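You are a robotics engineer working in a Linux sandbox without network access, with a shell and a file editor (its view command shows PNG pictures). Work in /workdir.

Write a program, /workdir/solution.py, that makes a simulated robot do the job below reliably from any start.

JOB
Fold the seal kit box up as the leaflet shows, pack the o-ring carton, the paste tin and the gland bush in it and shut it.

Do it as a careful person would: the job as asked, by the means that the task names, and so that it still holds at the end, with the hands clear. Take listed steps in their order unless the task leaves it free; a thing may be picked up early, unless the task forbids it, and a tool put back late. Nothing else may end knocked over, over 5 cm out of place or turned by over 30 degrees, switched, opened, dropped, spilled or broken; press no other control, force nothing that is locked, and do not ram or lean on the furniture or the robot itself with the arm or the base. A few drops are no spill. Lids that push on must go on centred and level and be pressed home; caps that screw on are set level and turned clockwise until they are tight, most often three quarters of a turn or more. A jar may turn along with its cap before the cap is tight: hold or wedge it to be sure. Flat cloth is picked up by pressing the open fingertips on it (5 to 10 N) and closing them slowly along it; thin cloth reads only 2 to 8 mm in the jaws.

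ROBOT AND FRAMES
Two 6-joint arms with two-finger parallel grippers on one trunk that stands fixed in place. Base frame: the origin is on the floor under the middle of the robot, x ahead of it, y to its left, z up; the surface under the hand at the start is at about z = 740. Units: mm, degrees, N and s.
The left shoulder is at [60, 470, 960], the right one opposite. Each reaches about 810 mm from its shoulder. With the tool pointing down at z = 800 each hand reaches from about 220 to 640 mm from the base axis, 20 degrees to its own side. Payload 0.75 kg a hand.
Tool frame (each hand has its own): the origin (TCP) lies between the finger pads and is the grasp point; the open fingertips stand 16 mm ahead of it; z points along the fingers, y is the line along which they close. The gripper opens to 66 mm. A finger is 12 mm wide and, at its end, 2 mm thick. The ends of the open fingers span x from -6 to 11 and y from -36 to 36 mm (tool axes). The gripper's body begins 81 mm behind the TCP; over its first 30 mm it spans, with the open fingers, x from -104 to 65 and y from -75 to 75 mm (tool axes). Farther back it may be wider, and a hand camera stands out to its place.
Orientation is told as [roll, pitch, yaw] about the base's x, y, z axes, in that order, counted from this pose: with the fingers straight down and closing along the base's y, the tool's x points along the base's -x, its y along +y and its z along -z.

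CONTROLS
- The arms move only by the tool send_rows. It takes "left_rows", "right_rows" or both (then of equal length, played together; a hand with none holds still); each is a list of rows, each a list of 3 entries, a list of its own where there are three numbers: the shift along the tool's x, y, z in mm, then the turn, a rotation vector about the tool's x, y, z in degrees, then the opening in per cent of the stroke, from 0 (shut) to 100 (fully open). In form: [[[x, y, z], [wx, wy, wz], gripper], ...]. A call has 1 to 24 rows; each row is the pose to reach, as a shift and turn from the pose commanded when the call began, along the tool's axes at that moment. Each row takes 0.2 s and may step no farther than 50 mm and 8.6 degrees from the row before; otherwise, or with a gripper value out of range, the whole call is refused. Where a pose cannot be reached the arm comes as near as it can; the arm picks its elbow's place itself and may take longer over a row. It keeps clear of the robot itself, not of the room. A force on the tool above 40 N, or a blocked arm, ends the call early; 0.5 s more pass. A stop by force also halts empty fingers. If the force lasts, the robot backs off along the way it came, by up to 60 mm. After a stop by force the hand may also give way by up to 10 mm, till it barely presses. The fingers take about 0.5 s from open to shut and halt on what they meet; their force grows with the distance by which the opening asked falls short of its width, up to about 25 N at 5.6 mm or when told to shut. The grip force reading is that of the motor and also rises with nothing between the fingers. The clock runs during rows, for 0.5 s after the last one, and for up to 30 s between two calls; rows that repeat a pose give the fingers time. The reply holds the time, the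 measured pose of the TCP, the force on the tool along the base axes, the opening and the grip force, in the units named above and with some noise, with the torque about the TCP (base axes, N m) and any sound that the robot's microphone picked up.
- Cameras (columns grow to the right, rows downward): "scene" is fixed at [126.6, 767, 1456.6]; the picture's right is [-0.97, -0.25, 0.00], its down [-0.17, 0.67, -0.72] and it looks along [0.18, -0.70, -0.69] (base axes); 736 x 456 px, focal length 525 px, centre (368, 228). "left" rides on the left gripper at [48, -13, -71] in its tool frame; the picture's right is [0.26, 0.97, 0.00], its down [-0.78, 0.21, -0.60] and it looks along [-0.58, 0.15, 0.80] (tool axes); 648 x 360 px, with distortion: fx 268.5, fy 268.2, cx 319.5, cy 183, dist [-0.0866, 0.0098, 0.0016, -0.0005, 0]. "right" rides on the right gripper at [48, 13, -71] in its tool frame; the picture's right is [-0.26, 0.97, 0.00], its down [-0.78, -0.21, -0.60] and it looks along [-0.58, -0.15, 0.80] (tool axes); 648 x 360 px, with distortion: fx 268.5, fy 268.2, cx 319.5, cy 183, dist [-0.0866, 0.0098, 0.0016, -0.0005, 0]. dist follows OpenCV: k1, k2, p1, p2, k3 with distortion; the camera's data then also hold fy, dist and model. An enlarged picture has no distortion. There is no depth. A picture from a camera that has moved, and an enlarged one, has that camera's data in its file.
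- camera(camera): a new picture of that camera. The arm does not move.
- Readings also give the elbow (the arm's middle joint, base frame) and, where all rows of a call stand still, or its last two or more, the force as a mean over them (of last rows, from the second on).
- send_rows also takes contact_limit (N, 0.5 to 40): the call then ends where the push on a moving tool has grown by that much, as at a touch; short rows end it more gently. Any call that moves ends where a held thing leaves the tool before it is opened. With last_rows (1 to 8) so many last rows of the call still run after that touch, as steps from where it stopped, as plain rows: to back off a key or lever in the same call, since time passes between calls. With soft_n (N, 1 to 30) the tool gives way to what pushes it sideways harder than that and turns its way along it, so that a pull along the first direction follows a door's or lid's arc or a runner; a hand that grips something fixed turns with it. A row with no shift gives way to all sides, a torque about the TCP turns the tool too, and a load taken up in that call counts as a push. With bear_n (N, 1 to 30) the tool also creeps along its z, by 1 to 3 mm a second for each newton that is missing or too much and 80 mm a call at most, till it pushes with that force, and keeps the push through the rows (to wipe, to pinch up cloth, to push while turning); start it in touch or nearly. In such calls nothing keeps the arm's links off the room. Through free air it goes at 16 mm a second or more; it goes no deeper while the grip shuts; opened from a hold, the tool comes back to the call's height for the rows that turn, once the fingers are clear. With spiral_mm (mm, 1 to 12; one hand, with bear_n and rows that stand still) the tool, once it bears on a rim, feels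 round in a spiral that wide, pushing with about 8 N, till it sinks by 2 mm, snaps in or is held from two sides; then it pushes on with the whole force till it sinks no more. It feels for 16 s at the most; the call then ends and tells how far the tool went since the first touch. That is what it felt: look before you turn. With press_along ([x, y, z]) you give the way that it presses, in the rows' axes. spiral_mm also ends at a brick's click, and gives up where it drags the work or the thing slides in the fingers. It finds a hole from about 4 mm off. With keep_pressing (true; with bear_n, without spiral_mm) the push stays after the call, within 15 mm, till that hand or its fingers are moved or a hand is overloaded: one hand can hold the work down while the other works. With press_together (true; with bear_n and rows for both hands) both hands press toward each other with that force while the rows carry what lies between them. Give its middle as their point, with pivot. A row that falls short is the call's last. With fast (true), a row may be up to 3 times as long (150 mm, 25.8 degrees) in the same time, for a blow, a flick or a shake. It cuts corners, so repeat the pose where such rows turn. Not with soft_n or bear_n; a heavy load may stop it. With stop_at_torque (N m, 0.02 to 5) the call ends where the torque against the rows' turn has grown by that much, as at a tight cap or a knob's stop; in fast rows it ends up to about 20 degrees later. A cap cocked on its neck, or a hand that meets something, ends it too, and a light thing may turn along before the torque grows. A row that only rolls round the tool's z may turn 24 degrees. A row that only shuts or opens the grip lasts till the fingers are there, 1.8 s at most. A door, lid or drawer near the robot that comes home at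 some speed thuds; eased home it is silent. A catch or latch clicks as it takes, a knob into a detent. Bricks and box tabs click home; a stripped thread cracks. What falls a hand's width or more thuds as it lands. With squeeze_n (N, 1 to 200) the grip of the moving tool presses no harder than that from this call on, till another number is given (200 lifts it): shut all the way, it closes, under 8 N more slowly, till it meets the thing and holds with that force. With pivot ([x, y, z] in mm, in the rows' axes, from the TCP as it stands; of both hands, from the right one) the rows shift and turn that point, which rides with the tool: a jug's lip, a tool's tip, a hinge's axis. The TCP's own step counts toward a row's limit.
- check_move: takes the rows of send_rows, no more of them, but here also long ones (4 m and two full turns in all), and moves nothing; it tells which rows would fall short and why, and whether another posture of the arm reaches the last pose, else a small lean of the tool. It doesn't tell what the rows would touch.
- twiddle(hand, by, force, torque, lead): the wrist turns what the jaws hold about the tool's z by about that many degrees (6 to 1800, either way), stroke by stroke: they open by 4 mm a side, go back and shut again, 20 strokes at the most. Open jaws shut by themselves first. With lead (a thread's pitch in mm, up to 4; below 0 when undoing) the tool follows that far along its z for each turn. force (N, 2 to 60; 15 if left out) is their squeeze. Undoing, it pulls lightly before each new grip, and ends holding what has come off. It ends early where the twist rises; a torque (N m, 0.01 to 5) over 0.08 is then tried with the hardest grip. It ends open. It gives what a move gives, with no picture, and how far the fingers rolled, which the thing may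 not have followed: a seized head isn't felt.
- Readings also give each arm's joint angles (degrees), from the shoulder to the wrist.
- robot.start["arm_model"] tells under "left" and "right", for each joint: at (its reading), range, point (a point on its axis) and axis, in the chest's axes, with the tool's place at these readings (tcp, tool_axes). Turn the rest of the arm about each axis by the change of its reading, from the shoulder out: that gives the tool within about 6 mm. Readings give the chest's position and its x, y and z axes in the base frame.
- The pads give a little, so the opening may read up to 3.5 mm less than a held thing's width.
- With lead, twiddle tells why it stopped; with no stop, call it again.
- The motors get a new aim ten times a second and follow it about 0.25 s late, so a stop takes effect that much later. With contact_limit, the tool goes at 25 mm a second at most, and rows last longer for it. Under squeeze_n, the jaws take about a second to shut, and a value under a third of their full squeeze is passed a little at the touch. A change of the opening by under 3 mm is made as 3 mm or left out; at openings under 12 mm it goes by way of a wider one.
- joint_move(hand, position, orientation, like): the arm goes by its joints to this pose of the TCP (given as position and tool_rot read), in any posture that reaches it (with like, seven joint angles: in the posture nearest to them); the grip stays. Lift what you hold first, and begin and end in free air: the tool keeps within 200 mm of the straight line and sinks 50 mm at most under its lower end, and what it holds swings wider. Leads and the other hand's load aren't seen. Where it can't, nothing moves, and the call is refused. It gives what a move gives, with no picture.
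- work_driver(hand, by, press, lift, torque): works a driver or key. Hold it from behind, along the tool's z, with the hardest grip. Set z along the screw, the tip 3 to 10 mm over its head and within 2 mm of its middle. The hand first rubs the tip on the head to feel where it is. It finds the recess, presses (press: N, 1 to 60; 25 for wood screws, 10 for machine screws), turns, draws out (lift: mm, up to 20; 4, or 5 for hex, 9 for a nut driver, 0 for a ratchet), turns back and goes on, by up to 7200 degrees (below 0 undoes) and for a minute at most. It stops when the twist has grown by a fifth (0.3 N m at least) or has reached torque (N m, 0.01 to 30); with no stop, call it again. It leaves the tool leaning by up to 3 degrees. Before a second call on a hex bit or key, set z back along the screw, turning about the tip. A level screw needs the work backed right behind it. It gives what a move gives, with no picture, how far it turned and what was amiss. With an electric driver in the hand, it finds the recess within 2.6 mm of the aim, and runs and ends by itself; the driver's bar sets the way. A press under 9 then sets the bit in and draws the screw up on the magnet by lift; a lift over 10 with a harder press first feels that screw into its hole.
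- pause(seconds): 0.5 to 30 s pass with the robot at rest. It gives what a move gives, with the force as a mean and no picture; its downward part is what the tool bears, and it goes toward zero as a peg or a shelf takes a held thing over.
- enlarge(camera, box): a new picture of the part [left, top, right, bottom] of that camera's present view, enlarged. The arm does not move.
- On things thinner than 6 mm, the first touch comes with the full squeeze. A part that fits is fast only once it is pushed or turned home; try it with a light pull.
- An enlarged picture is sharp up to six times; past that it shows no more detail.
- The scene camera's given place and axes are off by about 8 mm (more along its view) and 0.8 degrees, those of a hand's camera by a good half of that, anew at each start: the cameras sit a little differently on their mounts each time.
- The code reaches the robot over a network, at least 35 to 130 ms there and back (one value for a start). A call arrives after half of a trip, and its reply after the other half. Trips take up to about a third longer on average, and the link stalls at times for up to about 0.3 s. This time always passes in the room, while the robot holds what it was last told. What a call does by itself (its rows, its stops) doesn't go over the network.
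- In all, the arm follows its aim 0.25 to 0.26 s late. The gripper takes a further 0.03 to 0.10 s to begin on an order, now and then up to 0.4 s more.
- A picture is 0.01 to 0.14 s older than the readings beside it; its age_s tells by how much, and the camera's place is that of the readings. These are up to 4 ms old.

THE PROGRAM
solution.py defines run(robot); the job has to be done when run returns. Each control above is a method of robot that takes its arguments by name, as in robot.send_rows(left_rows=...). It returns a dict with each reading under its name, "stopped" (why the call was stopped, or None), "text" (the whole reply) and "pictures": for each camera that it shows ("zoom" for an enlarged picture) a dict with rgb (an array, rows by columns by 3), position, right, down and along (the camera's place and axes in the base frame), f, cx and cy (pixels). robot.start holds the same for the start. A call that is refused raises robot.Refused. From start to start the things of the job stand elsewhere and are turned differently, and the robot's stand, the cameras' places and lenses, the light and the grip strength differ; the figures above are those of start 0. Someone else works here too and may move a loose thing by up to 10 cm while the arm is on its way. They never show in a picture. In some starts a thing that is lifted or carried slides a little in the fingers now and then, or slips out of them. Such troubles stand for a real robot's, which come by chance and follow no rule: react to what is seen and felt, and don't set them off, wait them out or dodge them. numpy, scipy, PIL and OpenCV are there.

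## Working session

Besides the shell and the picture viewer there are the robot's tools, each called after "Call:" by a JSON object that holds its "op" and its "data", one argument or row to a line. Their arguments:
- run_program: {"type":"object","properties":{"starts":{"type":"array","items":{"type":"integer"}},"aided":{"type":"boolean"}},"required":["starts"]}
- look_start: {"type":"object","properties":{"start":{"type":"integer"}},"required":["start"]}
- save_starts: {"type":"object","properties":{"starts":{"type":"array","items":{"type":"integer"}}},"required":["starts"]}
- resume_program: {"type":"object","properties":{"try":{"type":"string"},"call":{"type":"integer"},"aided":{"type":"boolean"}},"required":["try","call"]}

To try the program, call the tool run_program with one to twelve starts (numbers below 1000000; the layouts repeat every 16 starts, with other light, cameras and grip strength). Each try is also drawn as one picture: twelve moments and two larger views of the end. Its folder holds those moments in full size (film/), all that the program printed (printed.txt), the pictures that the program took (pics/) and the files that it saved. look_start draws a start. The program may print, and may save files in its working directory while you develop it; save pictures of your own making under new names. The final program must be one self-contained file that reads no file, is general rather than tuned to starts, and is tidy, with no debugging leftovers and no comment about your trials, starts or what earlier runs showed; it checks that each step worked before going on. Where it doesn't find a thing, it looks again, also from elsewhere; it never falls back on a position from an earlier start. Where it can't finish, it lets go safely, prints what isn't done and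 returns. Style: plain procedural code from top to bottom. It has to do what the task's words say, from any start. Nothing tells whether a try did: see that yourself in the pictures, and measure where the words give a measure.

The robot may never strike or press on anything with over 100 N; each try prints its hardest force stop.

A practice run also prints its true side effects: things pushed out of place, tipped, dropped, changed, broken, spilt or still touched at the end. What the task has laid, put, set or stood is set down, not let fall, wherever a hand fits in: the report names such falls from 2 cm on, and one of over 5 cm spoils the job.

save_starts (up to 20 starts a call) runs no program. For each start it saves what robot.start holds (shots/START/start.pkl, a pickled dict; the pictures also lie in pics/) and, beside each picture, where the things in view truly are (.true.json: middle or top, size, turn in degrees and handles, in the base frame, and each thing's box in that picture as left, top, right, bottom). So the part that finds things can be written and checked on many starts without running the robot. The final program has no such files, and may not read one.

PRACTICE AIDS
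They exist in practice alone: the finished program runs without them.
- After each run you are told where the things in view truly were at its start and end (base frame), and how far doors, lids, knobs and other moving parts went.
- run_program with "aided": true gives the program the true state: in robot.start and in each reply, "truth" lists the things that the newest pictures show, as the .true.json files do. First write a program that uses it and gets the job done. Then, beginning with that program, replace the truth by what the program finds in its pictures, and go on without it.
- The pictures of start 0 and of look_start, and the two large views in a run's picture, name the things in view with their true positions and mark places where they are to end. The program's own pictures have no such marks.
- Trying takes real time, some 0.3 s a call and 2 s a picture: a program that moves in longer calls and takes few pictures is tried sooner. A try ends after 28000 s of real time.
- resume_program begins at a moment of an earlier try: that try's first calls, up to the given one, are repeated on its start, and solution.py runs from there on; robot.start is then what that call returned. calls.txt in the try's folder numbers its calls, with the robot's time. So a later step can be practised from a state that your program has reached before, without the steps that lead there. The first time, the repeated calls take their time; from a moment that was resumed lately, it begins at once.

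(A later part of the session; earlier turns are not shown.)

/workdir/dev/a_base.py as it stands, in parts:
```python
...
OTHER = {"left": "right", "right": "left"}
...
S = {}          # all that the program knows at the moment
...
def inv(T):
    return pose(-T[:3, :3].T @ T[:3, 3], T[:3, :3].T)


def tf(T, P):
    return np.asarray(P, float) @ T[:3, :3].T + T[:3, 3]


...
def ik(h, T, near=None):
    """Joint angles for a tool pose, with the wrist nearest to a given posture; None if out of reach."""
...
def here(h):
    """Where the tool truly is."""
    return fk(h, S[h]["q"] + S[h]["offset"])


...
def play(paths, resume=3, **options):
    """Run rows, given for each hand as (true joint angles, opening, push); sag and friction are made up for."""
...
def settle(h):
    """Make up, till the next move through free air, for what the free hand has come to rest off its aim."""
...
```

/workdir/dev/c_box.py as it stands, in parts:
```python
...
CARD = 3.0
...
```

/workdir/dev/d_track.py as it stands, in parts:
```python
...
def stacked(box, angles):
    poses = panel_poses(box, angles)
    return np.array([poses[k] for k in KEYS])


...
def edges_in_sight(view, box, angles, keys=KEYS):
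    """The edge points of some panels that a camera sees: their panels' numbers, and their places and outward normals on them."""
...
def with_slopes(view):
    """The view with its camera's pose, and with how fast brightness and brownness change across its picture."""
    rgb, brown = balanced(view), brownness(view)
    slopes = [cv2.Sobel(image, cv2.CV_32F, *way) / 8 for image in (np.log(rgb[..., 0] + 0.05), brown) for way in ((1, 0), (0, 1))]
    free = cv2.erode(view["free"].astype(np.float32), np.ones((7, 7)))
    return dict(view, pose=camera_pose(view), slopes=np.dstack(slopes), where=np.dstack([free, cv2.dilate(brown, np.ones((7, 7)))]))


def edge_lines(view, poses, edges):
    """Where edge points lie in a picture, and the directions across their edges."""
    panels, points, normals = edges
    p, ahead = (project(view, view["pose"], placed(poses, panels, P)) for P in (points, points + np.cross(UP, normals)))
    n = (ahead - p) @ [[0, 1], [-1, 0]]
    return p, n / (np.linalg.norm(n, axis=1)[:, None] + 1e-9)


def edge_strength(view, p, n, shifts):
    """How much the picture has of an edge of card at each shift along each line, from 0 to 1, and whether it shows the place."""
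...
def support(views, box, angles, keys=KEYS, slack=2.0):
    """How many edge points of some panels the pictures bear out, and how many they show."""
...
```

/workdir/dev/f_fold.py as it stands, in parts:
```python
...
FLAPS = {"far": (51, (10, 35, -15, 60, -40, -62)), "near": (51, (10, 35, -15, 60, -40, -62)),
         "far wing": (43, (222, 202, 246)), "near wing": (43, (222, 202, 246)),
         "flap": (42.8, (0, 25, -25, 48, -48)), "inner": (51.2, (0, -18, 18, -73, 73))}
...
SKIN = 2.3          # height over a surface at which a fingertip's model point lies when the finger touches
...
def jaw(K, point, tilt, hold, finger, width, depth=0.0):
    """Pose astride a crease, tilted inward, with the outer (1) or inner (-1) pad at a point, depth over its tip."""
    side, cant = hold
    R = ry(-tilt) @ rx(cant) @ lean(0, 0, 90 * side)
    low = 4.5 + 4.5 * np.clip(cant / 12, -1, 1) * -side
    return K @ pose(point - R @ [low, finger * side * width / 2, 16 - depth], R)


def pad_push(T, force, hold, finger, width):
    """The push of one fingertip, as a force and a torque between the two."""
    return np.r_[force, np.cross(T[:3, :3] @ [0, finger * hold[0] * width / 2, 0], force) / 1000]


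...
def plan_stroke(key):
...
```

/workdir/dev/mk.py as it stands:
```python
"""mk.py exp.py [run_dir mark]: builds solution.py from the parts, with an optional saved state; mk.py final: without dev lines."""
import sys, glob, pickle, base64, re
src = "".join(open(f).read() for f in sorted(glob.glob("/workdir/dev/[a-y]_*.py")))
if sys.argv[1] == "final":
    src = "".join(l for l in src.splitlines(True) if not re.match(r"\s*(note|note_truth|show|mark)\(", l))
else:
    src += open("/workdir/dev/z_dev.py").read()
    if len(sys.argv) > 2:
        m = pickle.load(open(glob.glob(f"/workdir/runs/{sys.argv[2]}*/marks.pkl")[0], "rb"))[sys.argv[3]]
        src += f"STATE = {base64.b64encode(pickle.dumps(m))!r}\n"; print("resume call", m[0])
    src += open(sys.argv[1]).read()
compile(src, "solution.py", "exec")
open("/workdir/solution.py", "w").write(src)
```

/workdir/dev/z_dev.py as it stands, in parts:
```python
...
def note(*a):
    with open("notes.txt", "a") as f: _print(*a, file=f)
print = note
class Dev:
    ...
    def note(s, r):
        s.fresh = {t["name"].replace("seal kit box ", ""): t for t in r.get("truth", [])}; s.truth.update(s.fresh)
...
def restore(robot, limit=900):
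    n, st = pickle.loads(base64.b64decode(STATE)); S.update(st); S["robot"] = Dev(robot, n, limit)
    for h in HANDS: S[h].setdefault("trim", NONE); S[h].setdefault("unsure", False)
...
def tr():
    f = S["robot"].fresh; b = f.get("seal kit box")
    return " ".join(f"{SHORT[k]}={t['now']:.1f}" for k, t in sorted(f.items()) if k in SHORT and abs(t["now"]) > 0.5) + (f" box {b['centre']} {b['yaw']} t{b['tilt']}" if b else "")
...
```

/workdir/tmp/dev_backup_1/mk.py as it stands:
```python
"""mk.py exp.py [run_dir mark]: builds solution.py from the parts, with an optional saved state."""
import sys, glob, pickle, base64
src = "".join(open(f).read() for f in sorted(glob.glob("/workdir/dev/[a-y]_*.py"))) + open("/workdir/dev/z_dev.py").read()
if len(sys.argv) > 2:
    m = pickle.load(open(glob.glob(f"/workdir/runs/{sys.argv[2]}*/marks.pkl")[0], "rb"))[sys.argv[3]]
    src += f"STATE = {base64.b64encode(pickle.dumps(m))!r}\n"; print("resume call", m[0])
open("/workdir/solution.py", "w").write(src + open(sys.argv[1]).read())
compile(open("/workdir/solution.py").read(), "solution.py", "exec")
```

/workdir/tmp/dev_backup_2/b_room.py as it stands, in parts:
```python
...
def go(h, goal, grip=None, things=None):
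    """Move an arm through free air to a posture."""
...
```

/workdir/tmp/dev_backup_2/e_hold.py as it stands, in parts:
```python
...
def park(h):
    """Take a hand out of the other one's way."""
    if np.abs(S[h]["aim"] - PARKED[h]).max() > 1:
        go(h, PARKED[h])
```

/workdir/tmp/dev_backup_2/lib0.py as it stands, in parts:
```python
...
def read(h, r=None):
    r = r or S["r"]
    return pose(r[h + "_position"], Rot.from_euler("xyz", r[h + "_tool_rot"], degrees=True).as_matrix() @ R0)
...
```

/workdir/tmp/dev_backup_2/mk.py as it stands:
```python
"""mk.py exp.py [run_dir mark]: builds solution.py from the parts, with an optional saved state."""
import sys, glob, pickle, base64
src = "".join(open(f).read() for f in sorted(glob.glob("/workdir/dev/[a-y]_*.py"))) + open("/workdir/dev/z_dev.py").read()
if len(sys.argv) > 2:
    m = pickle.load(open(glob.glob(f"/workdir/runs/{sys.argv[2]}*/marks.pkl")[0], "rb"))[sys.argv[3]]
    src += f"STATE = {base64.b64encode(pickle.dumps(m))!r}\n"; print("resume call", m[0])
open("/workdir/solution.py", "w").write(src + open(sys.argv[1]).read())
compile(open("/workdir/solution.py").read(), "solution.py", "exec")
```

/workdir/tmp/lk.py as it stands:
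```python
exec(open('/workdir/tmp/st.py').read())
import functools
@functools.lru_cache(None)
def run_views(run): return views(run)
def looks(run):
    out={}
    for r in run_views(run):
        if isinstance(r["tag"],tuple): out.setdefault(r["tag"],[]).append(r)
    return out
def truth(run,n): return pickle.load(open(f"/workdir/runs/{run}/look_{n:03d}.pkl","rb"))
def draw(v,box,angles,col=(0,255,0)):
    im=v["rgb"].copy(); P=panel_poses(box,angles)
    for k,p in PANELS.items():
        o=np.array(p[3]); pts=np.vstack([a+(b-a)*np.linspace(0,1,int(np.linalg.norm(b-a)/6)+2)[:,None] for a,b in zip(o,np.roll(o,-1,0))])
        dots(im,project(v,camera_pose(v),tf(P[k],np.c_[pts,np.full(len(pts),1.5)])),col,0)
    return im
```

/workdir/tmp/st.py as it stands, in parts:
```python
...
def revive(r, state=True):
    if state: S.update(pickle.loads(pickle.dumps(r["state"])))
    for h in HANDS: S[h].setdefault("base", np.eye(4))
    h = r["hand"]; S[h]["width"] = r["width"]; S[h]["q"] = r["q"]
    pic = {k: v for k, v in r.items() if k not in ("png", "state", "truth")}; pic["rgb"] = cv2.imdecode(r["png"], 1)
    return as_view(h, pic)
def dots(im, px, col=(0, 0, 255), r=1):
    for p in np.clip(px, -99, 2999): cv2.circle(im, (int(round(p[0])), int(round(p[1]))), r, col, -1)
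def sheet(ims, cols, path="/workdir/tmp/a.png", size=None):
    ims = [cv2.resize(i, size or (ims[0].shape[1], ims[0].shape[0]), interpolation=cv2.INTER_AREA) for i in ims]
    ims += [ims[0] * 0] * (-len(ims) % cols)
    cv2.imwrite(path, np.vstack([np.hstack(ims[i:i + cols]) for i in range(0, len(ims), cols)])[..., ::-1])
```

```bash
cd /workdir; awk '/MARK flap/{f=1} f' runs/064_start103/notes.txt | grep -vE "^(fits)" | cut -c1-200 | head -60; echo =========; awk '/MARK pack_all/{f=1} f' runs/064_start105/notes.txt | sed -E 's/(nearB|nearF|farB|farF|near|far|top|inner)=[-0-9.]+ //g; s/ +/ /g' | cut -c1-200 | head -70
```

```text
MARK flap call 612 t None
MARK fold_lid_flaps call 612 t None
rock: width 8.4 back=37.1 front=89.5 inner=91.4 nearB=86.7 nearF=89.6 near=89.2 farB=87.5 farF=89.6 far=90.0 top=89.1 box [387.0, 132.0, 791.0] 0.0 t37
rocked 8.4 back=37.3 front=89.6 inner=91.4 nearB=86.7 nearF=89.6 near=89.2 farB=87.5 farF=89.6 far=90.0 top=89.2 box [386.0, 116.0, 742.0] 0.0 t0
look 31 back call 622 t None clear 0.76 box [384.8 114.9 740. ] 0.3 tilt -0.0 near=90 far=89 nearF=90 farF=90 nearB=87 farB=86 front=89 top=90 inner=90 back=37 flap=83 nearW=88 farW=88 || OFF -0.4 -0.
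item o-ring carton 0 [358. -27.] 0.7483033
drag to [350. 115.] 8 by far left
far pinch: width 1.8 depth 14 back=37.2 front=89.4 inner=90.9 nearB=86.7 nearF=89.6 near=89.2 farB=87.5 farF=89.6 farW=90.7 far=89.9 top=88.3 box [387.0, 116.0, 742.0] 1.0 t0
look 32 far call 637 t None clear 0.73 box [352.2 115.  740. ] 8.3 tilt -0.0 near=90 far=89 nearF=90 farF=90 nearB=86 farB=86 front=89 top=90 inner=90 back=37 flap=83 nearW=88 farW=88 || OFF -0.8 -0.4
over o-ring carton [-0.1  0.4] 0.73718154
grasp o-ring carton 49.3
carried 49.3 True
look 33 floor call 651 t None clear 0.73 box [352.  115.4 740. ] 8.4 tilt -0.0 near=90 far=89 nearF=90 farF=90 nearB=87 farB=87 front=89 top=90 inner=90 back=38 flap=83 nearW=88 farW=88 || OFF -1.0 -0
item o-ring carton 0 [381.3 139.5] 0.65156084
MARK o-ring carton call 654 t None
item paste tin 0 [565.8 -30.8] 0.74056953
over paste tin [ 0.8 -0.8] 0.74959826
grasp paste tin 45.8
carried 45.8 True
look 34 floor call 677 t None clear 0.73 box [341.6 114.7 740. ] 10.4 tilt -0.0 near=90 far=89 nearF=90 farF=90 nearB=86 farB=87 front=89 top=90 inner=90 back=37 flap=83 nearW=88 farW=89 || OFF -1.3 0
item paste tin 0 [310.7 103. ] 0.5060016
MARK paste tin call 680 t None
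item gland bush 0 [448.  -94.8] 0.5703427
over gland bush [-1.   0.6] 0.68303573
grasp gland bush 40.9
carried 40.6 True
look 35 floor call 701 t None clear 0.73 box [341.7 114.7 740. ] 10.5 tilt -0.0 near=90 far=89 nearF=90 farF=90 nearB=87 farB=87 front=89 top=90 inner=90 back=38 flap=83 nearW=87 farW=89 || OFF -1.2 0
item gland bush 0 [373.3  83.4] 0.32757023
item gland bush 1 [374.  83.] 0.335826
item gland bush 2 [374.  83.] 0.34287146
item gland bush 3 [374.  83.] 0.34287146
item gland bush 4 [374.  83.] 0.34401363
item gland bush 5 [374.  83.] 0.33382633
item gland bush 6 [374.  83.] 0.33094463
item gland bush 7 [374.  83.] 0.32542276
TROUBLE the gland bush was not found
look 36 floor call 726 t None clear 0.74 box [341.8 114.7 740. ] 10.5 tilt -0.0 near=90 far=89 nearF=90 farF=90 nearB=87 farB=87 front=89 top=90 inner=90 back=38 flap=83 nearW=87 farW=88 || OFF -1.1 0
item o-ring carton 0 [370.6 139.7] 0.6455947
MARK o-ring carton call 729 t None
item paste tin 0 [310.1 102.2] 0.5109345
MARK paste tin call 731 t None
item gland bush 0 [ 387.6 -150.8] 0.0
item gland bush 1 [270.   97.6] 0.15693235
item gland bush 2 [373.4  82.7] 0.26777905
item gland bush 3 [373.4  82.7] 0.26777905
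item gland bush 4 [373.4  82.4] 0.27801797
item gland bush 5 [374.  83.] 0.27173015
item gland bush 6 [375.3  82.2] 0.29878095
item gland bush 7 [374.   82.9] 0.29221568
TROUBLE the gland bush was not found
look 37 floor call 755 t None clear 0.74 box [342.  114.7 740. ] 10.5 tilt -0.0 near=90 far=89 nearF=90 farF=90 nearB=87 farB=87 front=89 top=90 inner=90 back=38 flap=83 nearW=87 farW=88 || OFF -0.9 0
item o-ring carton 0 [371.2 140.2] 0.6367563
MARK o-ring carton call 758 t None
item paste tin 0 [310.3 103.1] 0.5124438
MARK paste tin call 760 t None
item gland bush 0 [ 386.  -151.5] 0.0
item gland bush 1 [268.7  97. ] 0.14971708
item gland bush 2 [374.  83.] 0.25392282
item gland bush 3 [374.  83.] 0.25392282
item gland bush 4 [373.4  82.4] 0.26188755
=========
MARK pack_all call 655 t None
#660 hold r at [ -1.3 -79.6 56.3] err [-1.3 -2. -2.9] F [ 2.8 1.7 14. ] w 0.0 | back=36.8 front=89.4 flap=82.0 box [335.0, 66.0, 741.0] 9.0 t0
#664 lid0 l at [ 2.2 230.7 95.4] err [ 2.2 -0.9 1.7] F [-1.4 0.6 -5. ] w 0.0 | front=89.4 nearW=86.0 lid=-1.0 flap=82.0 farW=89.3 box [335.0, 66.0, 741.0] 9.0 t0
#665 lid1 l at [ 3. 174. 150.2] err [ 3. -1.8 0.6] F [-0.2 1.7 -4.5] w 0.0 | front=89.4 nearW=86.0 lid=1.5 flap=82.0 farW=89.3 box [335.0, 66.0, 742.0] 9.0 t0
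#666 lid2 l at [ 2.7 79.4 174.8] err [ 2.7 -0.7 -2.1] F [-3. 4.3 -0.3] w 0.0 | front=89.4 nearW=86.0 lid=5.5 flap=82.0 farW=89.3 box [335.0, 66.0, 742.0] 9.0 t0
#667 lid3 l at [ 2.2 24.1 159.1] err [ 2.2 0.9 -3.3] F [-3.5 7. 0.2] w 0.0 | front=89.5 nearW=86.0 lid=29.6 flap=82.0 farW=89.3 box [335.0, 66.0, 742.0] 9.0 t0
#668 lid4 l at [ 1.8 -17.6 122.1] err [ 1.8 1.6 -3.6] F [-2.6 7.2 1.8] w 0.0 | front=89.4 nearW=87.2 lid=55.5 flap=82.0 farW=89.3 box [335.0, 66.0, 742.0] 9.0 t0
#670 before r at [ -0.1 -72.5 131. ] err [-0.1 -1.3 0.7] F [-5.2 -4.6 1.6] w 0.0 | front=89.5 nearW=87.2 lid=55.7 flap=82.0 farW=89.3 box [335.0, 66.0, 741.0] 9.0 t0
#671 tucked r at [ -0.4 -60.5 119.7] err [-0.4 -0.6 0.6] F [-5.7 -5.7 2.6] w 0.0 | front=89.5 nearW=87.2 lid=55.8 flap=91.6 farW=89.3 box [335.0, 66.0, 741.0] 9.0 t0
#672 down l at [ 2.1 -29.7 103.9] err [ 2.1 0.7 -3.2] F [-3.9 6.1 3.4] w 0.0 | front=89.5 nearW=87.4 lid=66.2 flap=93.5 farW=89.3 box [335.0, 66.0, 741.0] 9.0 t0
#672 down r at [ -1.8 -70.8 93.2] err [-1.8 -1.4 -0.3] F [0.1 0.7 2.7] w 0.0 | front=89.5 nearW=87.4 lid=66.2 flap=93.5 farW=89.3 box [335.0, 66.0, 741.0] 9.0 t0
#673 down l at [ 2.7 -36.8 91.2] err [ 2.7 -0.6 -1.8] F [-3.3 8. 5.6] w 0.0 | front=89.4 nearW=87.6 lid=72.9 flap=94.3 farW=89.3 box [335.0, 65.0, 741.0] 9.0 t0
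#673 down r at [ -1. -75.3 73.9] err [-1. -2. -0.9] F [-0.2 -0.4 3.4] w 0.0 | front=89.4 nearW=87.6 lid=72.9 flap=94.3 farW=89.3 box [335.0, 65.0, 741.0] 9.0 t0
#674 down l at [ 5.7 -44.3 91.1] err [ 5.7 -4. 12.7] F [-7.2 17.2 19.5] w 0.0 | front=90.5 nearW=87.6 lid=72.9 flap=96.3 farW=89.3 box [340.0, 60.0, 741.0] 8.0 t0
#674 down r at [ 5.4 -84.4 56.6] err [ 5.4 -8.4 -2.2] F [ 0.9 -3.8 4.9] w 0.0 | front=90.5 nearW=87.6 lid=72.9 flap=96.3 farW=89.3 box [340.0, 60.0, 741.0] 8.0 t0
#675 free l at [ 7.1 -46.7 90.9] err [ 7.1 -6.4 12.6] F [-3.3 8.9 15.2] w 0.0 | front=89.4 nearW=87.6 lid=72.9 flap=95.0 farW=89.3 box [342.0, 57.0, 741.0] 8.0 t0
#676 home2 l at [ 10.2 -56.1 89.7] err [ 10.2 -13.1 32.9] F [-6.5 17.2 28.3] w 0.0 | front=89.4 nearW=87.6 lid=73.1 flap=94.6 farW=89.3 box [347.0, 49.0, 741.0] 7.0 t0
#677 home5 l at [ 10.3 -56.1 89.5] err [ 10.3 -13.1 32.7] F [-2.5 10.1 33.4] w 0.0 | front=89.4 nearW=87.7 lid=73.2 flap=94.5 farW=89.3 box [347.0, 49.0, 741.0] 7.0 t0
#678 home9 l at [ 10.3 -56.1 89.4] err [ 10.3 -13.1 32.6] F [-1.8 8.1 37.7] w 0.0 | front=89.4 nearW=87.8 lid=73.3 flap=94.4 farW=89.3 box [347.0, 49.0, 741.0] 7.0 t0
stopped: stopped in row 3 (left hand): the force on the tool passed its limit at 44 N (the readings are from after the stop); the commanded pose is now the measured one
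#679 home14 l at [ 10.3 -56.1 89.4] err [0. 0. 0.] F [-0.5 1.5 3.8] w 0.0 | front=89.4 nearW=87.8 lid=73.2 flap=94.4 farW=89.3 box [347.0, 49.0, 741.0] 7.0 t0
stopped: stopped in row 9 (left hand): the force on the tool passed its limit at 46 N (the readings are from after the stop); the commanded pose is now the measured one
#680 home19 l at [ 10.3 -56.2 89.3] err [0. 0. 0.] F [0.1 0.6 3.6] w 0.0 | front=89.4 nearW=87.8 lid=73.3 flap=94.1 farW=89.3 box [347.0, 49.0, 741.0] 7.0 t0
stopped: stopped in row 8 (left hand): the force on the tool passed its limit at 44 N (the readings are from after the stop); the commanded pose is now the measured one
#681 home24 l at [ 10.3 -52.7 89.2] err [0. 0. 0.] F [0.5 0.6 3.1] w 0.0 | front=89.4 nearW=87.8 lid=77.6 flap=89.1 farW=89.3 box [347.0, 49.0, 741.0] 7.0 t0
#682 held l at [ 10.3 -52.8 89.6] err [ 0. -0.1 0.4] F [ 0.1 -0.2 1.3] w 0.0 | front=89.5 nearW=87.8 lid=77.3 flap=82.4 farW=89.3 box [347.0, 49.0, 742.0] 7.0 t0
#683 off l at [ 9.6 -37.6 125.4] err [ 0.3 -1.5 5.4] F [ 4.2 -7.1 -2.2] w 0.0 | front=89.5 nearW=87.7 lid=63.6 flap=82.3 farW=89.3 box [347.0, 49.0, 742.0] 7.0 t0
fits lid 2 [(176, 0.64), (159, 0.6), (164, 0.62), (151, 0.62)]
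fits lid 3 [(269, 0.63), (175, 0.56), (318, 0.64), (300, 0.66), (396, 0.74), (233, 0.6), (323, 0.65), (-33, 0.39)]
look 33 lid call 699 t None clear 0.74 box [350.7 44.7 740. ] 7.1 tilt 0.0 front=89 back=91 lid=89 flap=87 nearW=82 farW=88 || OFF -0.3 -0.8 0.5 farB:85/89 top:90/95 inner:90/84 back:91/50 lid:89/45 f
MARK shut_box call 699 t None
```

View /workdir/runs/064_start105/film.png

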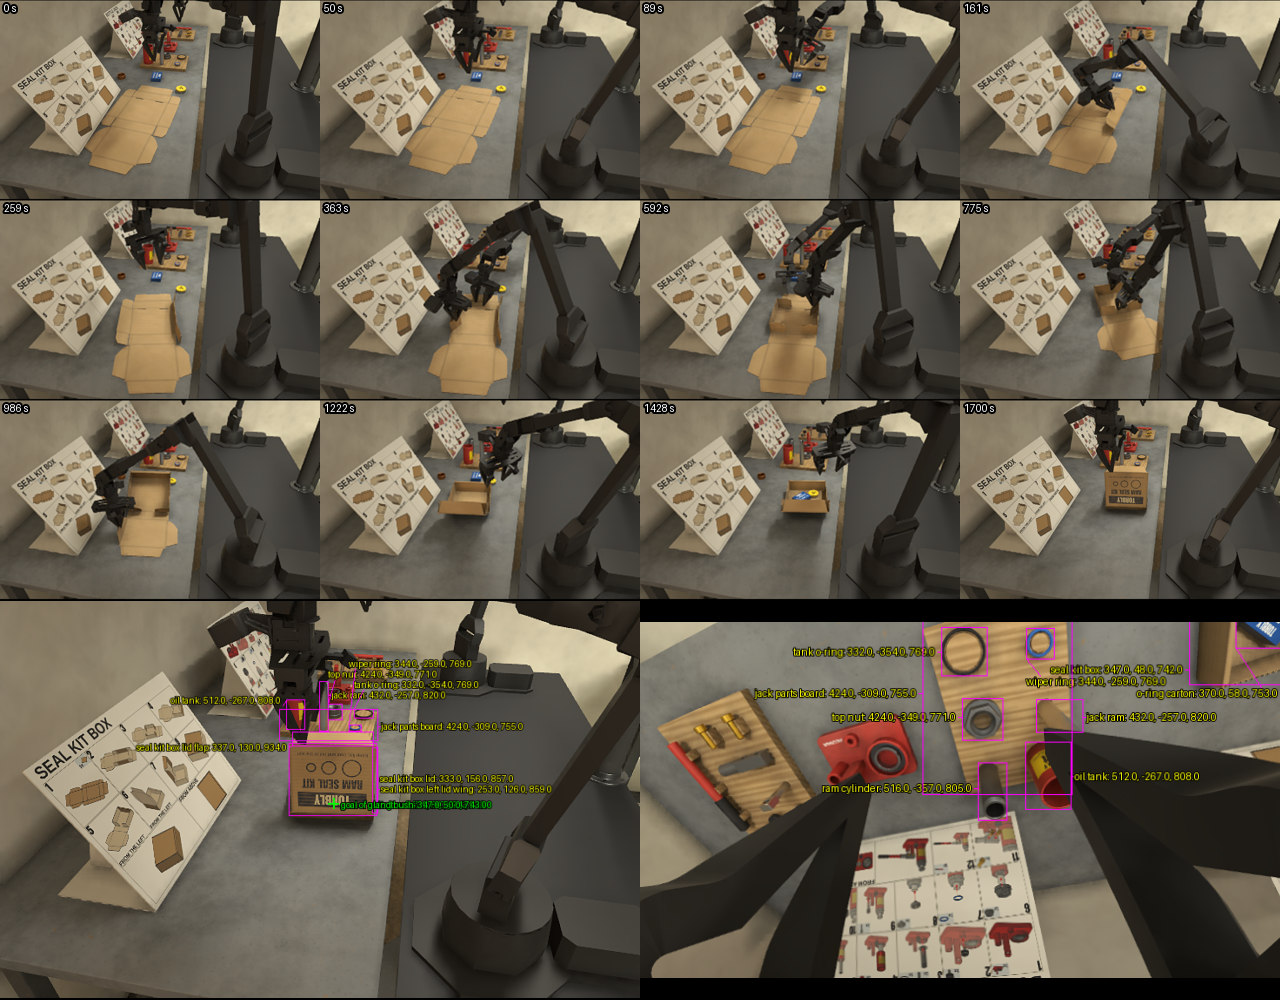

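```bash
cd /workdir; ls runs/064_start105/ | grep view | tail -8; ls runs/064_start105/pics | tail -12; cat tmp/tk2.py | head -60; cat tmp/st.py; awk '/MARK flap/{f=1} f' runs/064_start105/notes.txt | grep -vE "^(fits|#)" | sed -E 's/(nearB|nearF|farB|farF|near|far|top|inner)=[-0-9.]+ //g; s/ +/ /g' | cut -c1-220 | head -30
```

```text
view_0653.pkl
view_0655.pkl
view_0688.pkl
view_0690.pkl
view_0692.pkl
view_0694.pkl
view_0696.pkl
view_0699.pkl
750_zoom.json
750_zoom.png
752_zoom.json
752_zoom.png
755_left.json
755_left.png
757_zoom.json
757_zoom.png
759_zoom.json
759_zoom.png
762_zoom.json
762_zoom.png
exec(open('/workdir/tmp/lk.py').read())
import time
exec([l for l in open("/workdir/dev/z_dev.py") if l.startswith("LONG")][0]); SH={v:k for k,v in LONG.items()}
run=sys.argv[1]; rng=np.random.default_rng(0)
for (n,key),rs in looks(run).items():
    if n%3: continue
    T=truth(run,n); vs=[with_slopes(revive(r)) for r in rs if r["hand"]=="left"]
    a=T["angles"]; box=T["box"]
    m,c,b,an=track(vs,key,box,a)
    bad=pose([*rng.uniform(-45,45,2),0])@pose(box[:3,3],rz(rng.uniform(-15,15))@box[:3,:3])
    m2,c2,_,_=track(vs,key,bad,a)
    g=match_box(vs[0],match_box(vs[0],bad,a,130,45),a,40,9)
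    m3,c3,b3,_=track(vs,key,g,a)
    print(n,key,f"{m:.0f} {c:.2f} | displaced {m2:.0f} {c2:.2f} | match {np.round(apart(g,box),1)} -> {m3:.0f} {c3:.2f} {np.round(apart(b3,box),1)}",flush=True)
import sys, pickle, glob
exec("".join(open(f).read() for f in sorted(glob.glob("/workdir/dev/[a-y]_*.py"))))
np.set_printoptions(precision=1, suppress=True, linewidth=200)
note = print
def load(run, mark):
    S.update(pickle.load(open(glob.glob(f"/workdir/runs/{run}*")[0] + "/marks.pkl", "rb"))[mark][1])
def parked():
    for h in HANDS:
        spot = np.array([300, -260 * SIDE[h], 1010]); S[h]["aim"] = ik(h, tip_at(spot, lean(homeward(h, spot), 15)))
def why(h, T, width, things):
    q = ik(h, T)
    if q is None: return "reach"
    hand = hand_shape(width); arm = arm_shape(h, q, hand)
    return f"j{joint_room(h, q):.0f} r{room(h, q, hand):.0f} " + ",".join(f"{gap(arm, s) - m:.0f}" for s, m in things)
def views(run, tag=None):
    """Saved views of a run, with the state of that moment."""
    out = []
    for f in sorted(glob.glob(f"/workdir/runs/{run}/view_*.pkl")):
        r = pickle.load(open(f, "rb"))
        if tag is None or r["tag"] == tag: out.append(r)
    return out
def revive(r, state=True):
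    if state: S.update(pickle.loads(pickle.dumps(r["state"])))
    for h in HANDS: S[h].setdefault("base", np.eye(4))
    h = r["hand"]; S[h]["width"] = r["width"]; S[h]["q"] = r["q"]
    pic = {k: v for k, v in r.items() if k not in ("png", "state", "truth")}; pic["rgb"] = cv2.imdecode(r["png"], 1)
    return as_view(h, pic)
def dots(im, px, col=(0, 0, 255), r=1):
    for p in np.clip(px, -99, 2999): cv2.circle(im, (int(round(p[0])), int(round(p[1]))), r, col, -1)
def sheet(ims, cols, path="/workdir/tmp/a.png", size=None):
    ims = [cv2.resize(i, size or (ims[0].shape[1], ims[0].shape[0]), interpolation=cv2.INTER_AREA) for i in ims]
    ims += [ims[0] * 0] * (-len(ims) % cols)
    cv2.imwrite(path, np.vstack([np.hstack(ims[i:i + cols]) for i in range(0, len(ims), cols)])[..., ::-1])
MARK flap call 495 t None
MARK fold_lid_flaps call 495 t None
rock: width 8.4 back=36.4 front=89.7 lid=-0.9 box [414.0, 98.0, 789.0] 6.0 t36
rocked 8.4 back=36.6 front=89.5 box [416.0, 81.0, 742.0] 6.0 t0
look 26 back call 504 t None clear 0.80 box [420.2 77.3 740. ] 6.1 tilt -0.0 front=89 back=37 flap=81 nearW=85 farW=88 || OFF 0.2 -0.1 0.1 top:90/86 inner:90/94
item o-ring carton 0 [ 436.4 -129. ] 0.7244495
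item paste tin 0 [260.8 -65.4] 0.0
item paste tin 1 [353. -93.] 0.75958455
aside paste tin [ 320. -160.]
over paste tin [ 0. -0.8] 0.75
grasp paste tin 44.9
carried 44.8 True
look 27 floor call 530 t None clear 0.76 box [419.3 76.7 740. ] 6.2 tilt -0.0 front=89 back=37 flap=81 nearW=85 farW=88 || OFF -0.8 -0.4 0.1 top:90/86 inner:90/94
drag to [350. 55.] 8 by far left
far pinch: width 1.8 depth 14 back=36.7 front=89.5 farW=89.3 box [415.0, 80.0, 742.0] 7.0 t0
look 28 far call 541 t None clear 0.77 box [352.2 53.5 740. ] 8.6 tilt 0.0 front=89 back=37 flap=81 nearW=85 farW=88 || OFF -0.5 -0.1 0.2 top:90/86 inner:90/94
over o-ring carton [-0.6 -0.1] 0.7323467
grasp o-ring carton 49.4
carried 49.4 True
look 29 floor call 559 t None clear 0.76 box [352.2 53.5 740. ] 8.6 tilt 0.0 front=89 back=37 flap=81 nearW=85 farW=88 || OFF -0.5 -0.1 0.2 top:90/86 inner:90/94
item o-ring carton 0 [375.1 65.4] 0.7466881
MARK o-ring carton call 562 t None
item paste tin 0 [ 322. -160.] 0.73960006
over paste tin [0. 2.] 0.7374685
grasp paste tin 46.6
carried 46.1 True
look 30 floor call 580 t None clear 0.76 box [352.2 53.4 740. ] 8.6 tilt 0.0 front=89 back=37 flap=81 nearW=85 farW=88 || OFF -0.4 -0.2 0.2 top:90/86 inner:90/94
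item paste tin 0 [327.8 22.3] 0.4482961
MARK paste tin call 583 t None
item gland bush 0 [ 621.6 -104. ] 0.59111154
```

```bash
cd /workdir; cat tmp/lk.py; cat > tmp/v1.py <<'EOF'
exec(open('/workdir/tmp/lk.py').read())
run=sys.argv[1]; n=int(sys.argv[2])
for (m,key),rs in looks(run).items():
    if m!=n: continue
    T=truth(run,n); ims=[]
    print({k:round(a) for k,a in T["angles"].items()})
    for r in rs:
        v=with_slopes(revive(r)); im=v["rgb"].copy()
        e=edges_in_sight(v,T["box"],T["angles"]); p,nn=edge_lines(v,stacked(T["box"],T["angles"]),e)
        st,free=edge_strength(v,p,nn,np.arange(-2,2.1,.5)); s=st.max(1)
        dots(im,p[s>0.5],(0,255,0)); dots(im,p[s<=0.5],(255,0,0)); ims.append(im)
        print(r["hand"], support([v],T["box"],T["angles"]))
    sheet(ims,2)
EOF
python3 tmp/v1.py 064_start105 33
```

```text
exec(open('/workdir/tmp/st.py').read())
import functools
@functools.lru_cache(None)
def run_views(run): return views(run)
def looks(run):
    out={}
    for r in run_views(run):
        if isinstance(r["tag"],tuple): out.setdefault(r["tag"],[]).append(r)
    return out
def truth(run,n): return pickle.load(open(f"/workdir/runs/{run}/look_{n:03d}.pkl","rb"))
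def draw(v,box,angles,col=(0,255,0)):
    im=v["rgb"].copy(); P=panel_poses(box,angles)
    for k,p in PANELS.items():
        o=np.array(p[3]); pts=np.vstack([a+(b-a)*np.linspace(0,1,int(np.linalg.norm(b-a)/6)+2)[:,None] for a,b in zip(o,np.roll(o,-1,0))])
        dots(im,project(v,camera_pose(v),tf(P[k],np.c_[pts,np.full(len(pts),1.5)])),col,0)
    return im
{'floor': 0, 'front': 90, 'top': 95, 'inner': 84, 'back': 50, 'lid': 45, 'flap': 82, 'far': 90, 'far front ear': 90, 'far back ear': 89, 'far wing': 89, 'near': 90, 'near front ear': 90, 'near back ear': 88, 'near wing': 86}
left (np.float64(324.802151928378), np.int64(397))
left (np.float64(251.82167253860223), np.int64(343))
left (np.float64(302.44944112624137), np.int64(369))
left (np.float64(397.2313078342305), np.int64(487))
left (np.float64(248.09977406870104), np.int64(340))
right (np.float64(421.4835817821488), np.int64(569))
```

View /workdir/tmp/a.png

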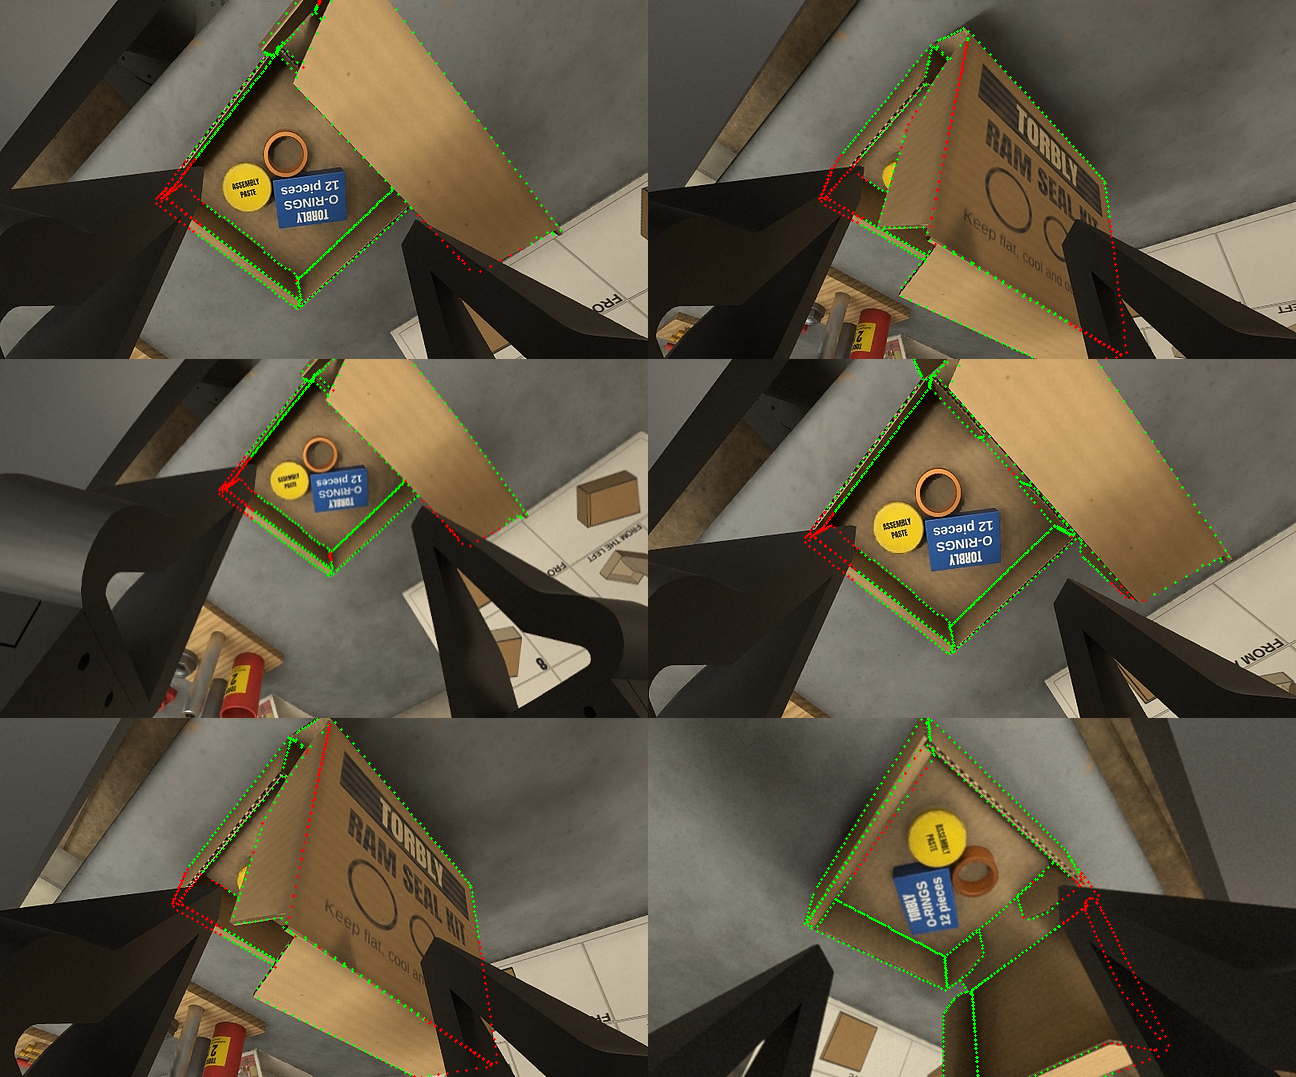

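```bash
cd /workdir; cat > dev/x40.py <<'EOF'
def stroke2(key, slant=-3, press=18, squeeze=12, trace=True, ins=3.5):
    h, K, hold, qs = plan_stroke(key)
    span = FLAPS[key][0] + ins
    wide, loose = span + 7, span - 16
    def row(tilt, width, opening, force, z=CARD + SKIN):
        inside = np.interp(tilt, [10, 25], [ins, 0.5])
        T = jaw(K, [-inside, 0, z], tilt, (hold[0], hold[1] * max(tilt, 0) / 45), -1, width)
        return ik(h, T), opening / 0.66, pad_push(T, np.array([0, 0, -force]), hold, -1, width)
    def sh(tag):
        H = inv(K) @ here(h); w = S[h]["width"]
        a, b = (tf(H, [4.5, f * hold[0] * w / 2, 16]) for f in (-1, 1))
        note(tag, "w", w, "in", a, "out", b, "tilt", round(np.degrees(np.arctan2(b[2] - a[2], b[0] - a[0])), 1), "F", K[:3, :3].T @ S[h]["force"], tr())
    park(OTHER[h])
    go(h, qs[0], wide / 0.66)
    play({h: [row(slant, wide, wide, 0, z) for z in (22, 13, 13)]})
    settle(h)
    play({h: [row(slant, wide, wide, f, z) for f, z in ((0, 9), (2, 5.3), (8, 5.3), (press, 5.3))]}); sh("down")
    play({h: [row(slant, w, loose, press) for w in np.linspace(wide, span, 5)] + [row(slant, span, loose, press)] * 2}, squeeze_n=squeeze); sh("caught")
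    rows = [row(t, np.interp(t, [10, 25], [span, span - 6]), loose, np.interp(t, [15, 35], [press, 10])) for t in np.linspace(slant, 45, 15)[1:]]
    for part in ([rows[i:i + 1] for i in range(6)] + [rows[6:]]) if trace else [rows]:
        play({h: part}); sh("tilt")
    held = max(S[h]["width"], span - 9)
    play({h: [row(45, held + w, held + 9, 6) for w in (0, 2, 6, 9)] + [row(45, held + 9, held + 9, 0, z) for z in (9, 20, 36)]})
    note("after", tr())
def run(robot):
    restore(robot); stroke2("far", -3)
EOF
python3 dev/mk.py dev/x40.py 064_start103 find_things
```

```text
resume call 55
```

Call:
{"op": "resume_program", "data": {
  "try": "064_start103",
  "call": 55,
  "aided": true
}}

```text
start 103: the program ran to its end; ended at 133 s after 12 calls; force stops 0; side effects: none; picture: runs/065_start103/film.png
truly, at the start (base frame, mm): seal kit box middle [370.0, 236.0, 741.0], turned -4.0 degrees; o-ring carton middle [361.0, -25.0, 750.0], turned 69.0 degrees; seal kit box inside top [370.0, 238.0, 743.0], turned -4.0 degrees; paste tin middle [570.0, -27.0, 749.0], turned -74.0 degrees; gland bush middle [451.0, -92.0, 750.0], turned -108.0 degrees; seal kit box front wall middle [363.0, 129.0, 741.0], turned to -0.0 degrees (shut 90.0, open 0.0); seal kit box left side middle [258.0, 244.0, 741.0], turned to -0.0 degrees (shut 90.0, open 0.0); seal kit box wall top middle [361.0, 101.0, 741.0], turned to -0.0 degrees (shut 90.0, open 0.0); seal kit box back wall middle [377.0, 343.0, 741.0], turned to -0.0 degrees (shut 90.0, open 0.0); seal kit box right side middle [482.0, 229.0, 741.0], turned to 0.0 degrees (shut 90.0, open 0.0); seal kit box left front ear middle [251.0, 137.0, 741.0], turned to -0.0 degrees (shut 90.0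, open 0.0); seal kit box inner wall middle [359.0, 72.0, 741.0], turned to -0.0 degrees (shut 90.0, open 0.0); seal kit box right front ear middle [475.0, 122.0, 741.0], turned to -0.0 degrees (shut 90.0, open 0.0); seal kit box left back ear middle [266.0, 350.0, 741.0], turned to 0.0 degrees (shut 90.0, open 0.0); seal kit box right back ear middle [489.0, 336.0, 741.0], turned to 0.0 degrees (shut 90.0, open 0.0); seal kit box lid middle [384.0, 445.0, 741.0], turned to 0.0 degrees (shut 90.0, open 0.0)
truly, at the end (base frame, mm): seal kit box middle [368.0, 236.0, 742.0], turned -3.0 degrees; o-ring carton middle [361.0, -25.0, 750.0], turned 69.0 degrees; seal kit box inside top [368.0, 238.0, 743.0], turned -3.0 degrees; paste tin middle [570.0, -27.0, 749.0], turned -74.0 degrees; gland bush middle [451.0, -92.0, 750.0], turned -108.0 degrees; seal kit box right side middle [480.0, 230.0, 742.0], turned to 0.1 degrees (shut 90.0, open 0.0); seal kit box right back ear middle [486.0, 337.0, 742.0], turned to 0.0 degrees (shut 90.0, open 0.0); seal kit box right front ear middle [475.0, 123.0, 742.0], turned to 0.0 degrees (shut 90.0, open 0.0); seal kit box back wall middle [374.0, 343.0, 742.0], turned to 0.0 degrees (shut 90.0, open 0.0); seal kit box front wall middle [363.0, 129.0, 742.0], turned to 0.0 degrees (shut 90.0, open 0.0); seal kit box wall top middle [361.0, 100.0, 742.0], turned to -0.0 degrees (shut 90.0, open 0.0); seal kit box inner wall middle [360.0, 71.0, 742.0], turned to -0.0 degrees (shut 90.0, open 0.0); seal kit box left side middle [256.0, 242.0, 742.0], turned to 0.0 degrees (shut 90.0, open 0.0); seal kit box right lid wing middle [481.0, 443.0, 742.0], turned to 0.0 degrees (shut 90.0, open 0.0); seal kit box lid middle [379.0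, 445.0, 742.0], turned to -0.0 degrees (shut 90.0, open 0.0); seal kit box left back ear middle [262.0, 348.0, 742.0], turned to 0.0 degrees (shut 90.0, open 0.0)
truly, parts that move: seal kit box front wall turns from 90 (shut) to 0 (open) degrees: -0 at the start, -0 to -0 on the way, 0 at the end; seal kit box left side turns from 90 (shut) to 0 (open) degrees: -0 at the start, -0 to -0 on the way, 0 at the end; seal kit box wall top turns from 90 (shut) to 0 (open) degrees: -0 at the start, -0 to -0 on the way, -0 at the end; seal kit box back wall turns from 90 (shut) to 0 (open) degrees: -0 at the start, -0 to -0 on the way, 0 at the end; seal kit box right side turns from 90 (shut) to 0 (open) degrees: 0 at the start, 0 to 14.5 on the way, 0.1 at the end; seal kit box left front ear turns from 90 (shut) to 0 (open) degrees: -0 at the start, -0 to -0 on the way, -0 at the end; seal kit box inner wall turns from 90 (shut) to 0 (open) degrees: -0 at the start, -0 to -0 on the way, -0 at the end; seal kit box right front ear turns from 90 (shut) to 0 (open) degrees: -0 at the start, -0 to -0 on the way, 0 at the end
```

```bash
cd /workdir; cat runs/$(ls runs | tail -1)/notes.txt
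```

```text
down w 61.2 in [-5.   1.8  2.8] out [56.1  1.6 -0.3] tilt -3.0 F [-4.1  1.7 19.2]  box [370.0, 236.0, 741.0] -4.0 t0
caught w 54.9 in [-1.6  1.9  2.7] out [53.3  1.6  0.6] tilt -2.2 F [11.  -3.5  9.9] far=0.8 box [372.0, 236.0, 741.0] -4.0 t0
tilt w 54.6 in [-2.1  2.   2.7] out [52.5  1.9  3.4] tilt 0.8 F [ 8.4 -1.9  9.3] far=4.1 box [371.0, 236.0, 741.0] -3.0 t0
tilt w 53.2 in [-2.2  2.6  2.8] out [50.9  2.7  6.3] tilt 3.8 F [ 8.5 -3.1 11.5] far=7.1 box [370.0, 236.0, 741.0] -3.0 t0
tilt w 53.2 in [-2.3  2.6  2.8] out [50.4  2.7  9.7] tilt 7.5 F [ 8.5 -2.2 10.2] far=11.0 box [370.0, 236.0, 741.0] -3.0 t0
tilt w 52.8 in [-2.5  2.6  3. ] out [49.4  2.9 12.9] tilt 10.8 F [ 6.2 -2.3  9. ] far=14.5 box [370.0, 236.0, 741.0] -3.0 t0
tilt w 37.8 in [-1.4  3.   3. ] out [35.3  3.  11.8] tilt 13.4 F [ 4.1 -2.  11.8]  box [369.0, 236.0, 741.0] -3.0 t0
tilt w 37.8 in [-1.3  2.8  3. ] out [34.9  2.9 13.7] tilt 16.4 F [ 2.7 -1.3 10.1]  box [369.0, 236.0, 741.0] -3.0 t0
tilt w 37.4 in [-1.   2.   4.1] out [25.9  1.9 30.1] tilt 44.0 F [-0.9  0.8 12.7]  box [369.0, 236.0, 741.0] -3.0 t0
after  box [368.0, 236.0, 742.0] -3.0 t0
```

```bash
cd /workdir; sed -i 's/restore(robot); stroke2.*/restore(robot); stroke2("far", -2.5, 22, 17); stroke2("near", -2.5, 22, 17)/' dev/x40.py; python3 dev/mk.py dev/x40.py 064_start103 find_things
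```

```text
resume call 55
```

Call:
{"op": "resume_program", "data": {
  "try": "064_start103",
  "call": 55,
  "aided": true
}}

```text
start 103: the program crashed; ended at 132 s after 12 calls; force stops 0; side effects: none; picture: runs/066_start103/film.png
truly, at the start (base frame, mm): seal kit box middle [370.0, 236.0, 741.0], turned -4.0 degrees; o-ring carton middle [361.0, -25.0, 750.0], turned 69.0 degrees; seal kit box inside top [370.0, 238.0, 743.0], turned -4.0 degrees; paste tin middle [570.0, -27.0, 749.0], turned -74.0 degrees; gland bush middle [451.0, -92.0, 750.0], turned -108.0 degrees; seal kit box front wall middle [363.0, 129.0, 741.0], turned to -0.0 degrees (shut 90.0, open 0.0); seal kit box left side middle [258.0, 244.0, 741.0], turned to -0.0 degrees (shut 90.0, open 0.0); seal kit box wall top middle [361.0, 101.0, 741.0], turned to -0.0 degrees (shut 90.0, open 0.0); seal kit box back wall middle [377.0, 343.0, 741.0], turned to -0.0 degrees (shut 90.0, open 0.0); seal kit box right side middle [482.0, 229.0, 741.0], turned to 0.0 degrees (shut 90.0, open 0.0); seal kit box left front ear middle [251.0, 137.0, 741.0], turned to -0.0 degrees (shut 90.0, open 0.0); seal kit box inner wall middle [359.0, 72.0, 741.0], turned to -0.0 degrees (shut 90.0, open 0.0); seal kit box right front ear middle [475.0, 122.0, 741.0], turned to -0.0 degrees (shut 90.0, open 0.0); seal kit box left back ear middle [266.0, 350.0, 741.0], turned to 0.0 degrees (shut 90.0, open 0.0); seal kit box right back ear middle [489.0, 336.0, 741.0], turned to 0.0 degrees (shut 90.0, open 0.0); seal kit box lid middle [384.0, 445.0, 741.0], turned to 0.0 degrees (shut 90.0, open 0.0)
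truly, at the end (base frame, mm): seal kit box middle [369.0, 237.0, 742.0], turned -4.0 degrees; o-ring carton middle [361.0, -25.0, 750.0], turned 69.0 degrees; seal kit box inside top [369.0, 238.0, 743.0], turned -4.0 degrees; paste tin middle [570.0, -27.0, 749.0], turned -74.0 degrees; gland bush middle [451.0, -92.0, 750.0], turned -108.0 degrees; seal kit box right side middle [481.0, 229.0, 742.0], turned to 0.0 degrees (shut 90.0, open 0.0); seal kit box right back ear middle [488.0, 336.0, 742.0], turned to 0.0 degrees (shut 90.0, open 0.0); seal kit box right front ear middle [474.0, 122.0, 742.0], turned to 0.0 degrees (shut 90.0, open 0.0); seal kit box back wall middle [376.0, 344.0, 742.0], turned to 0.0 degrees (shut 90.0, open 0.0); seal kit box front wall middle [362.0, 129.0, 742.0], turned to 0.0 degrees (shut 90.0, open 0.0); seal kit box wall top middle [360.0, 101.0, 742.0], turned to -0.0 degrees (shut 90.0, open 0.0); seal kit box inner wall middle [358.0, 72.0, 742.0], turned to -0.0 degrees (shut 90.0, open 0.0); seal kit box left side middle [257.0, 244.0, 742.0], turned to 0.0 degrees (shut 90.0, open 0.0); seal kit box right lid wing middle [484.0, 442.0, 742.0], turned to 0.0 degrees (shut 90.0, open 0.0); seal kit box lid middle [383.0, 445.0, 742.0], turned to -0.0 degrees (shut 90.0, open 0.0); seal kit box left back ear middle [264.0, 350.0, 742.0], turned to 0.0 degrees (shut 90.0, open 0.0)
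truly, parts that move: seal kit box front wall turns from 90 (shut) to 0 (open) degrees: -0 at the start, -0 to -0 on the way, 0 at the end; seal kit box left side turns from 90 (shut) to 0 (open) degrees: -0 at the start, -0 to -0 on the way, 0 at the end; seal kit box wall top turns from 90 (shut) to 0 (open) degrees: -0 at the start, -0 to -0 on the way, -0 at the end; seal kit box back wall turns from 90 (shut) to 0 (open) degrees: -0 at the start, -0 to -0 on the way, 0 at the end; seal kit box right side turns from 90 (shut) to 0 (open) degrees: 0 at the start, 0 to 7.9 on the way, 0 at the end; seal kit box left front ear turns from 90 (shut) to 0 (open) degrees: -0 at the start, -0 to -0 on the way, -0 at the end; seal kit box inner wall turns from 90 (shut) to 0 (open) degrees: -0 at the start, -0 to -0 on the way, -0 at the end; seal kit box right front ear turns from 90 (shut) to 0 (open) degrees: -0 at the start, -0 to -0 on the way, 0 at the end
Traceback (most recent call last):
  File "solution.py", line 2178, in run
    restore(robot); stroke2("far", -2.5, 22, 17); stroke2("near", -2.5, 22, 17)
                                                  ~~~~~~~^^^^^^^^^^^^^^^^^^^^^^
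  File "solution.py", line 2154, in stroke2
    h, K, hold, qs = plan_stroke(key)
    ^^^^^^^^^^^^^^
TypeError: cannot unpack non-iterable NoneType object
```

```bash
cd /workdir; cat runs/$(ls runs | tail -1)/notes.txt; cat runs/$(ls runs | tail -1)/printed.txt | tail -5
```

```text
down w 61.9 in [-6.   2.6  2.7] out [55.9  2.5 -0.2] tilt -2.7 F [ 2.9 -0.4 26.2]  box [370.0, 236.0, 741.0] -4.0 t0
caught w 57.4 in [-4.9  2.2  2.6] out [52.5  2.2  0.1] tilt -2.5 F [ 9.4 -2.6 14.8]  box [371.0, 236.0, 741.0] -4.0 t0
tilt w 57.4 in [-4.9  2.1  2.4] out [52.5  2.1  3.3] tilt 0.9 F [ 8.5 -2.2 15. ] far=4.3 box [371.0, 236.0, 741.0] -4.0 t0
tilt w 57.0 in [-4.8  2.3  2.7] out [52.1  2.3  6.7] tilt 4.0 F [ 8.7 -2.2 14.6] far=7.9 box [371.0, 236.0, 741.0] -4.0 t0
tilt w 38.8 in [-1.4  2.5  2.9] out [37.1  2.5  7.6] tilt 7.1 F [ 1.8 -1.3 15.8]  box [369.0, 237.0, 741.0] -4.0 t0
tilt w 38.8 in [-1.5  2.4  3.1] out [36.7  2.4  9.9] tilt 10.1 F [ 2.8 -0.8 16.8]  box [369.0, 237.0, 741.0] -4.0 t0
tilt w 38.5 in [-1.5  2.5  3.2] out [35.9  2.6 12.1] tilt 13.4 F [ 4.3 -1.8 14.4]  box [369.0, 237.0, 741.0] -4.0 t0
tilt w 38.5 in [-1.6  2.5  3.3] out [35.2  2.5 14.4] tilt 16.8 F [ 3.5 -2.6 12.5]  box [369.0, 237.0, 741.0] -4.0 t0
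tilt w 38.1 in [-1.5  1.7  4.1] out [25.8  1.6 30.7] tilt 44.1 F [-2.9  1.4 14.6]  box [369.0, 237.0, 741.0] -4.0 t0
after  box [369.0, 237.0, 742.0] -4.0 t0
                                                  ~~~~~~~^^^^^^^^^^^^^^^^^^^^^^
  File "solution.py", line 2154, in stroke2
    h, K, hold, qs = plan_stroke(key)
    ^^^^^^^^^^^^^^
TypeError: cannot unpack non-iterable NoneType object
```

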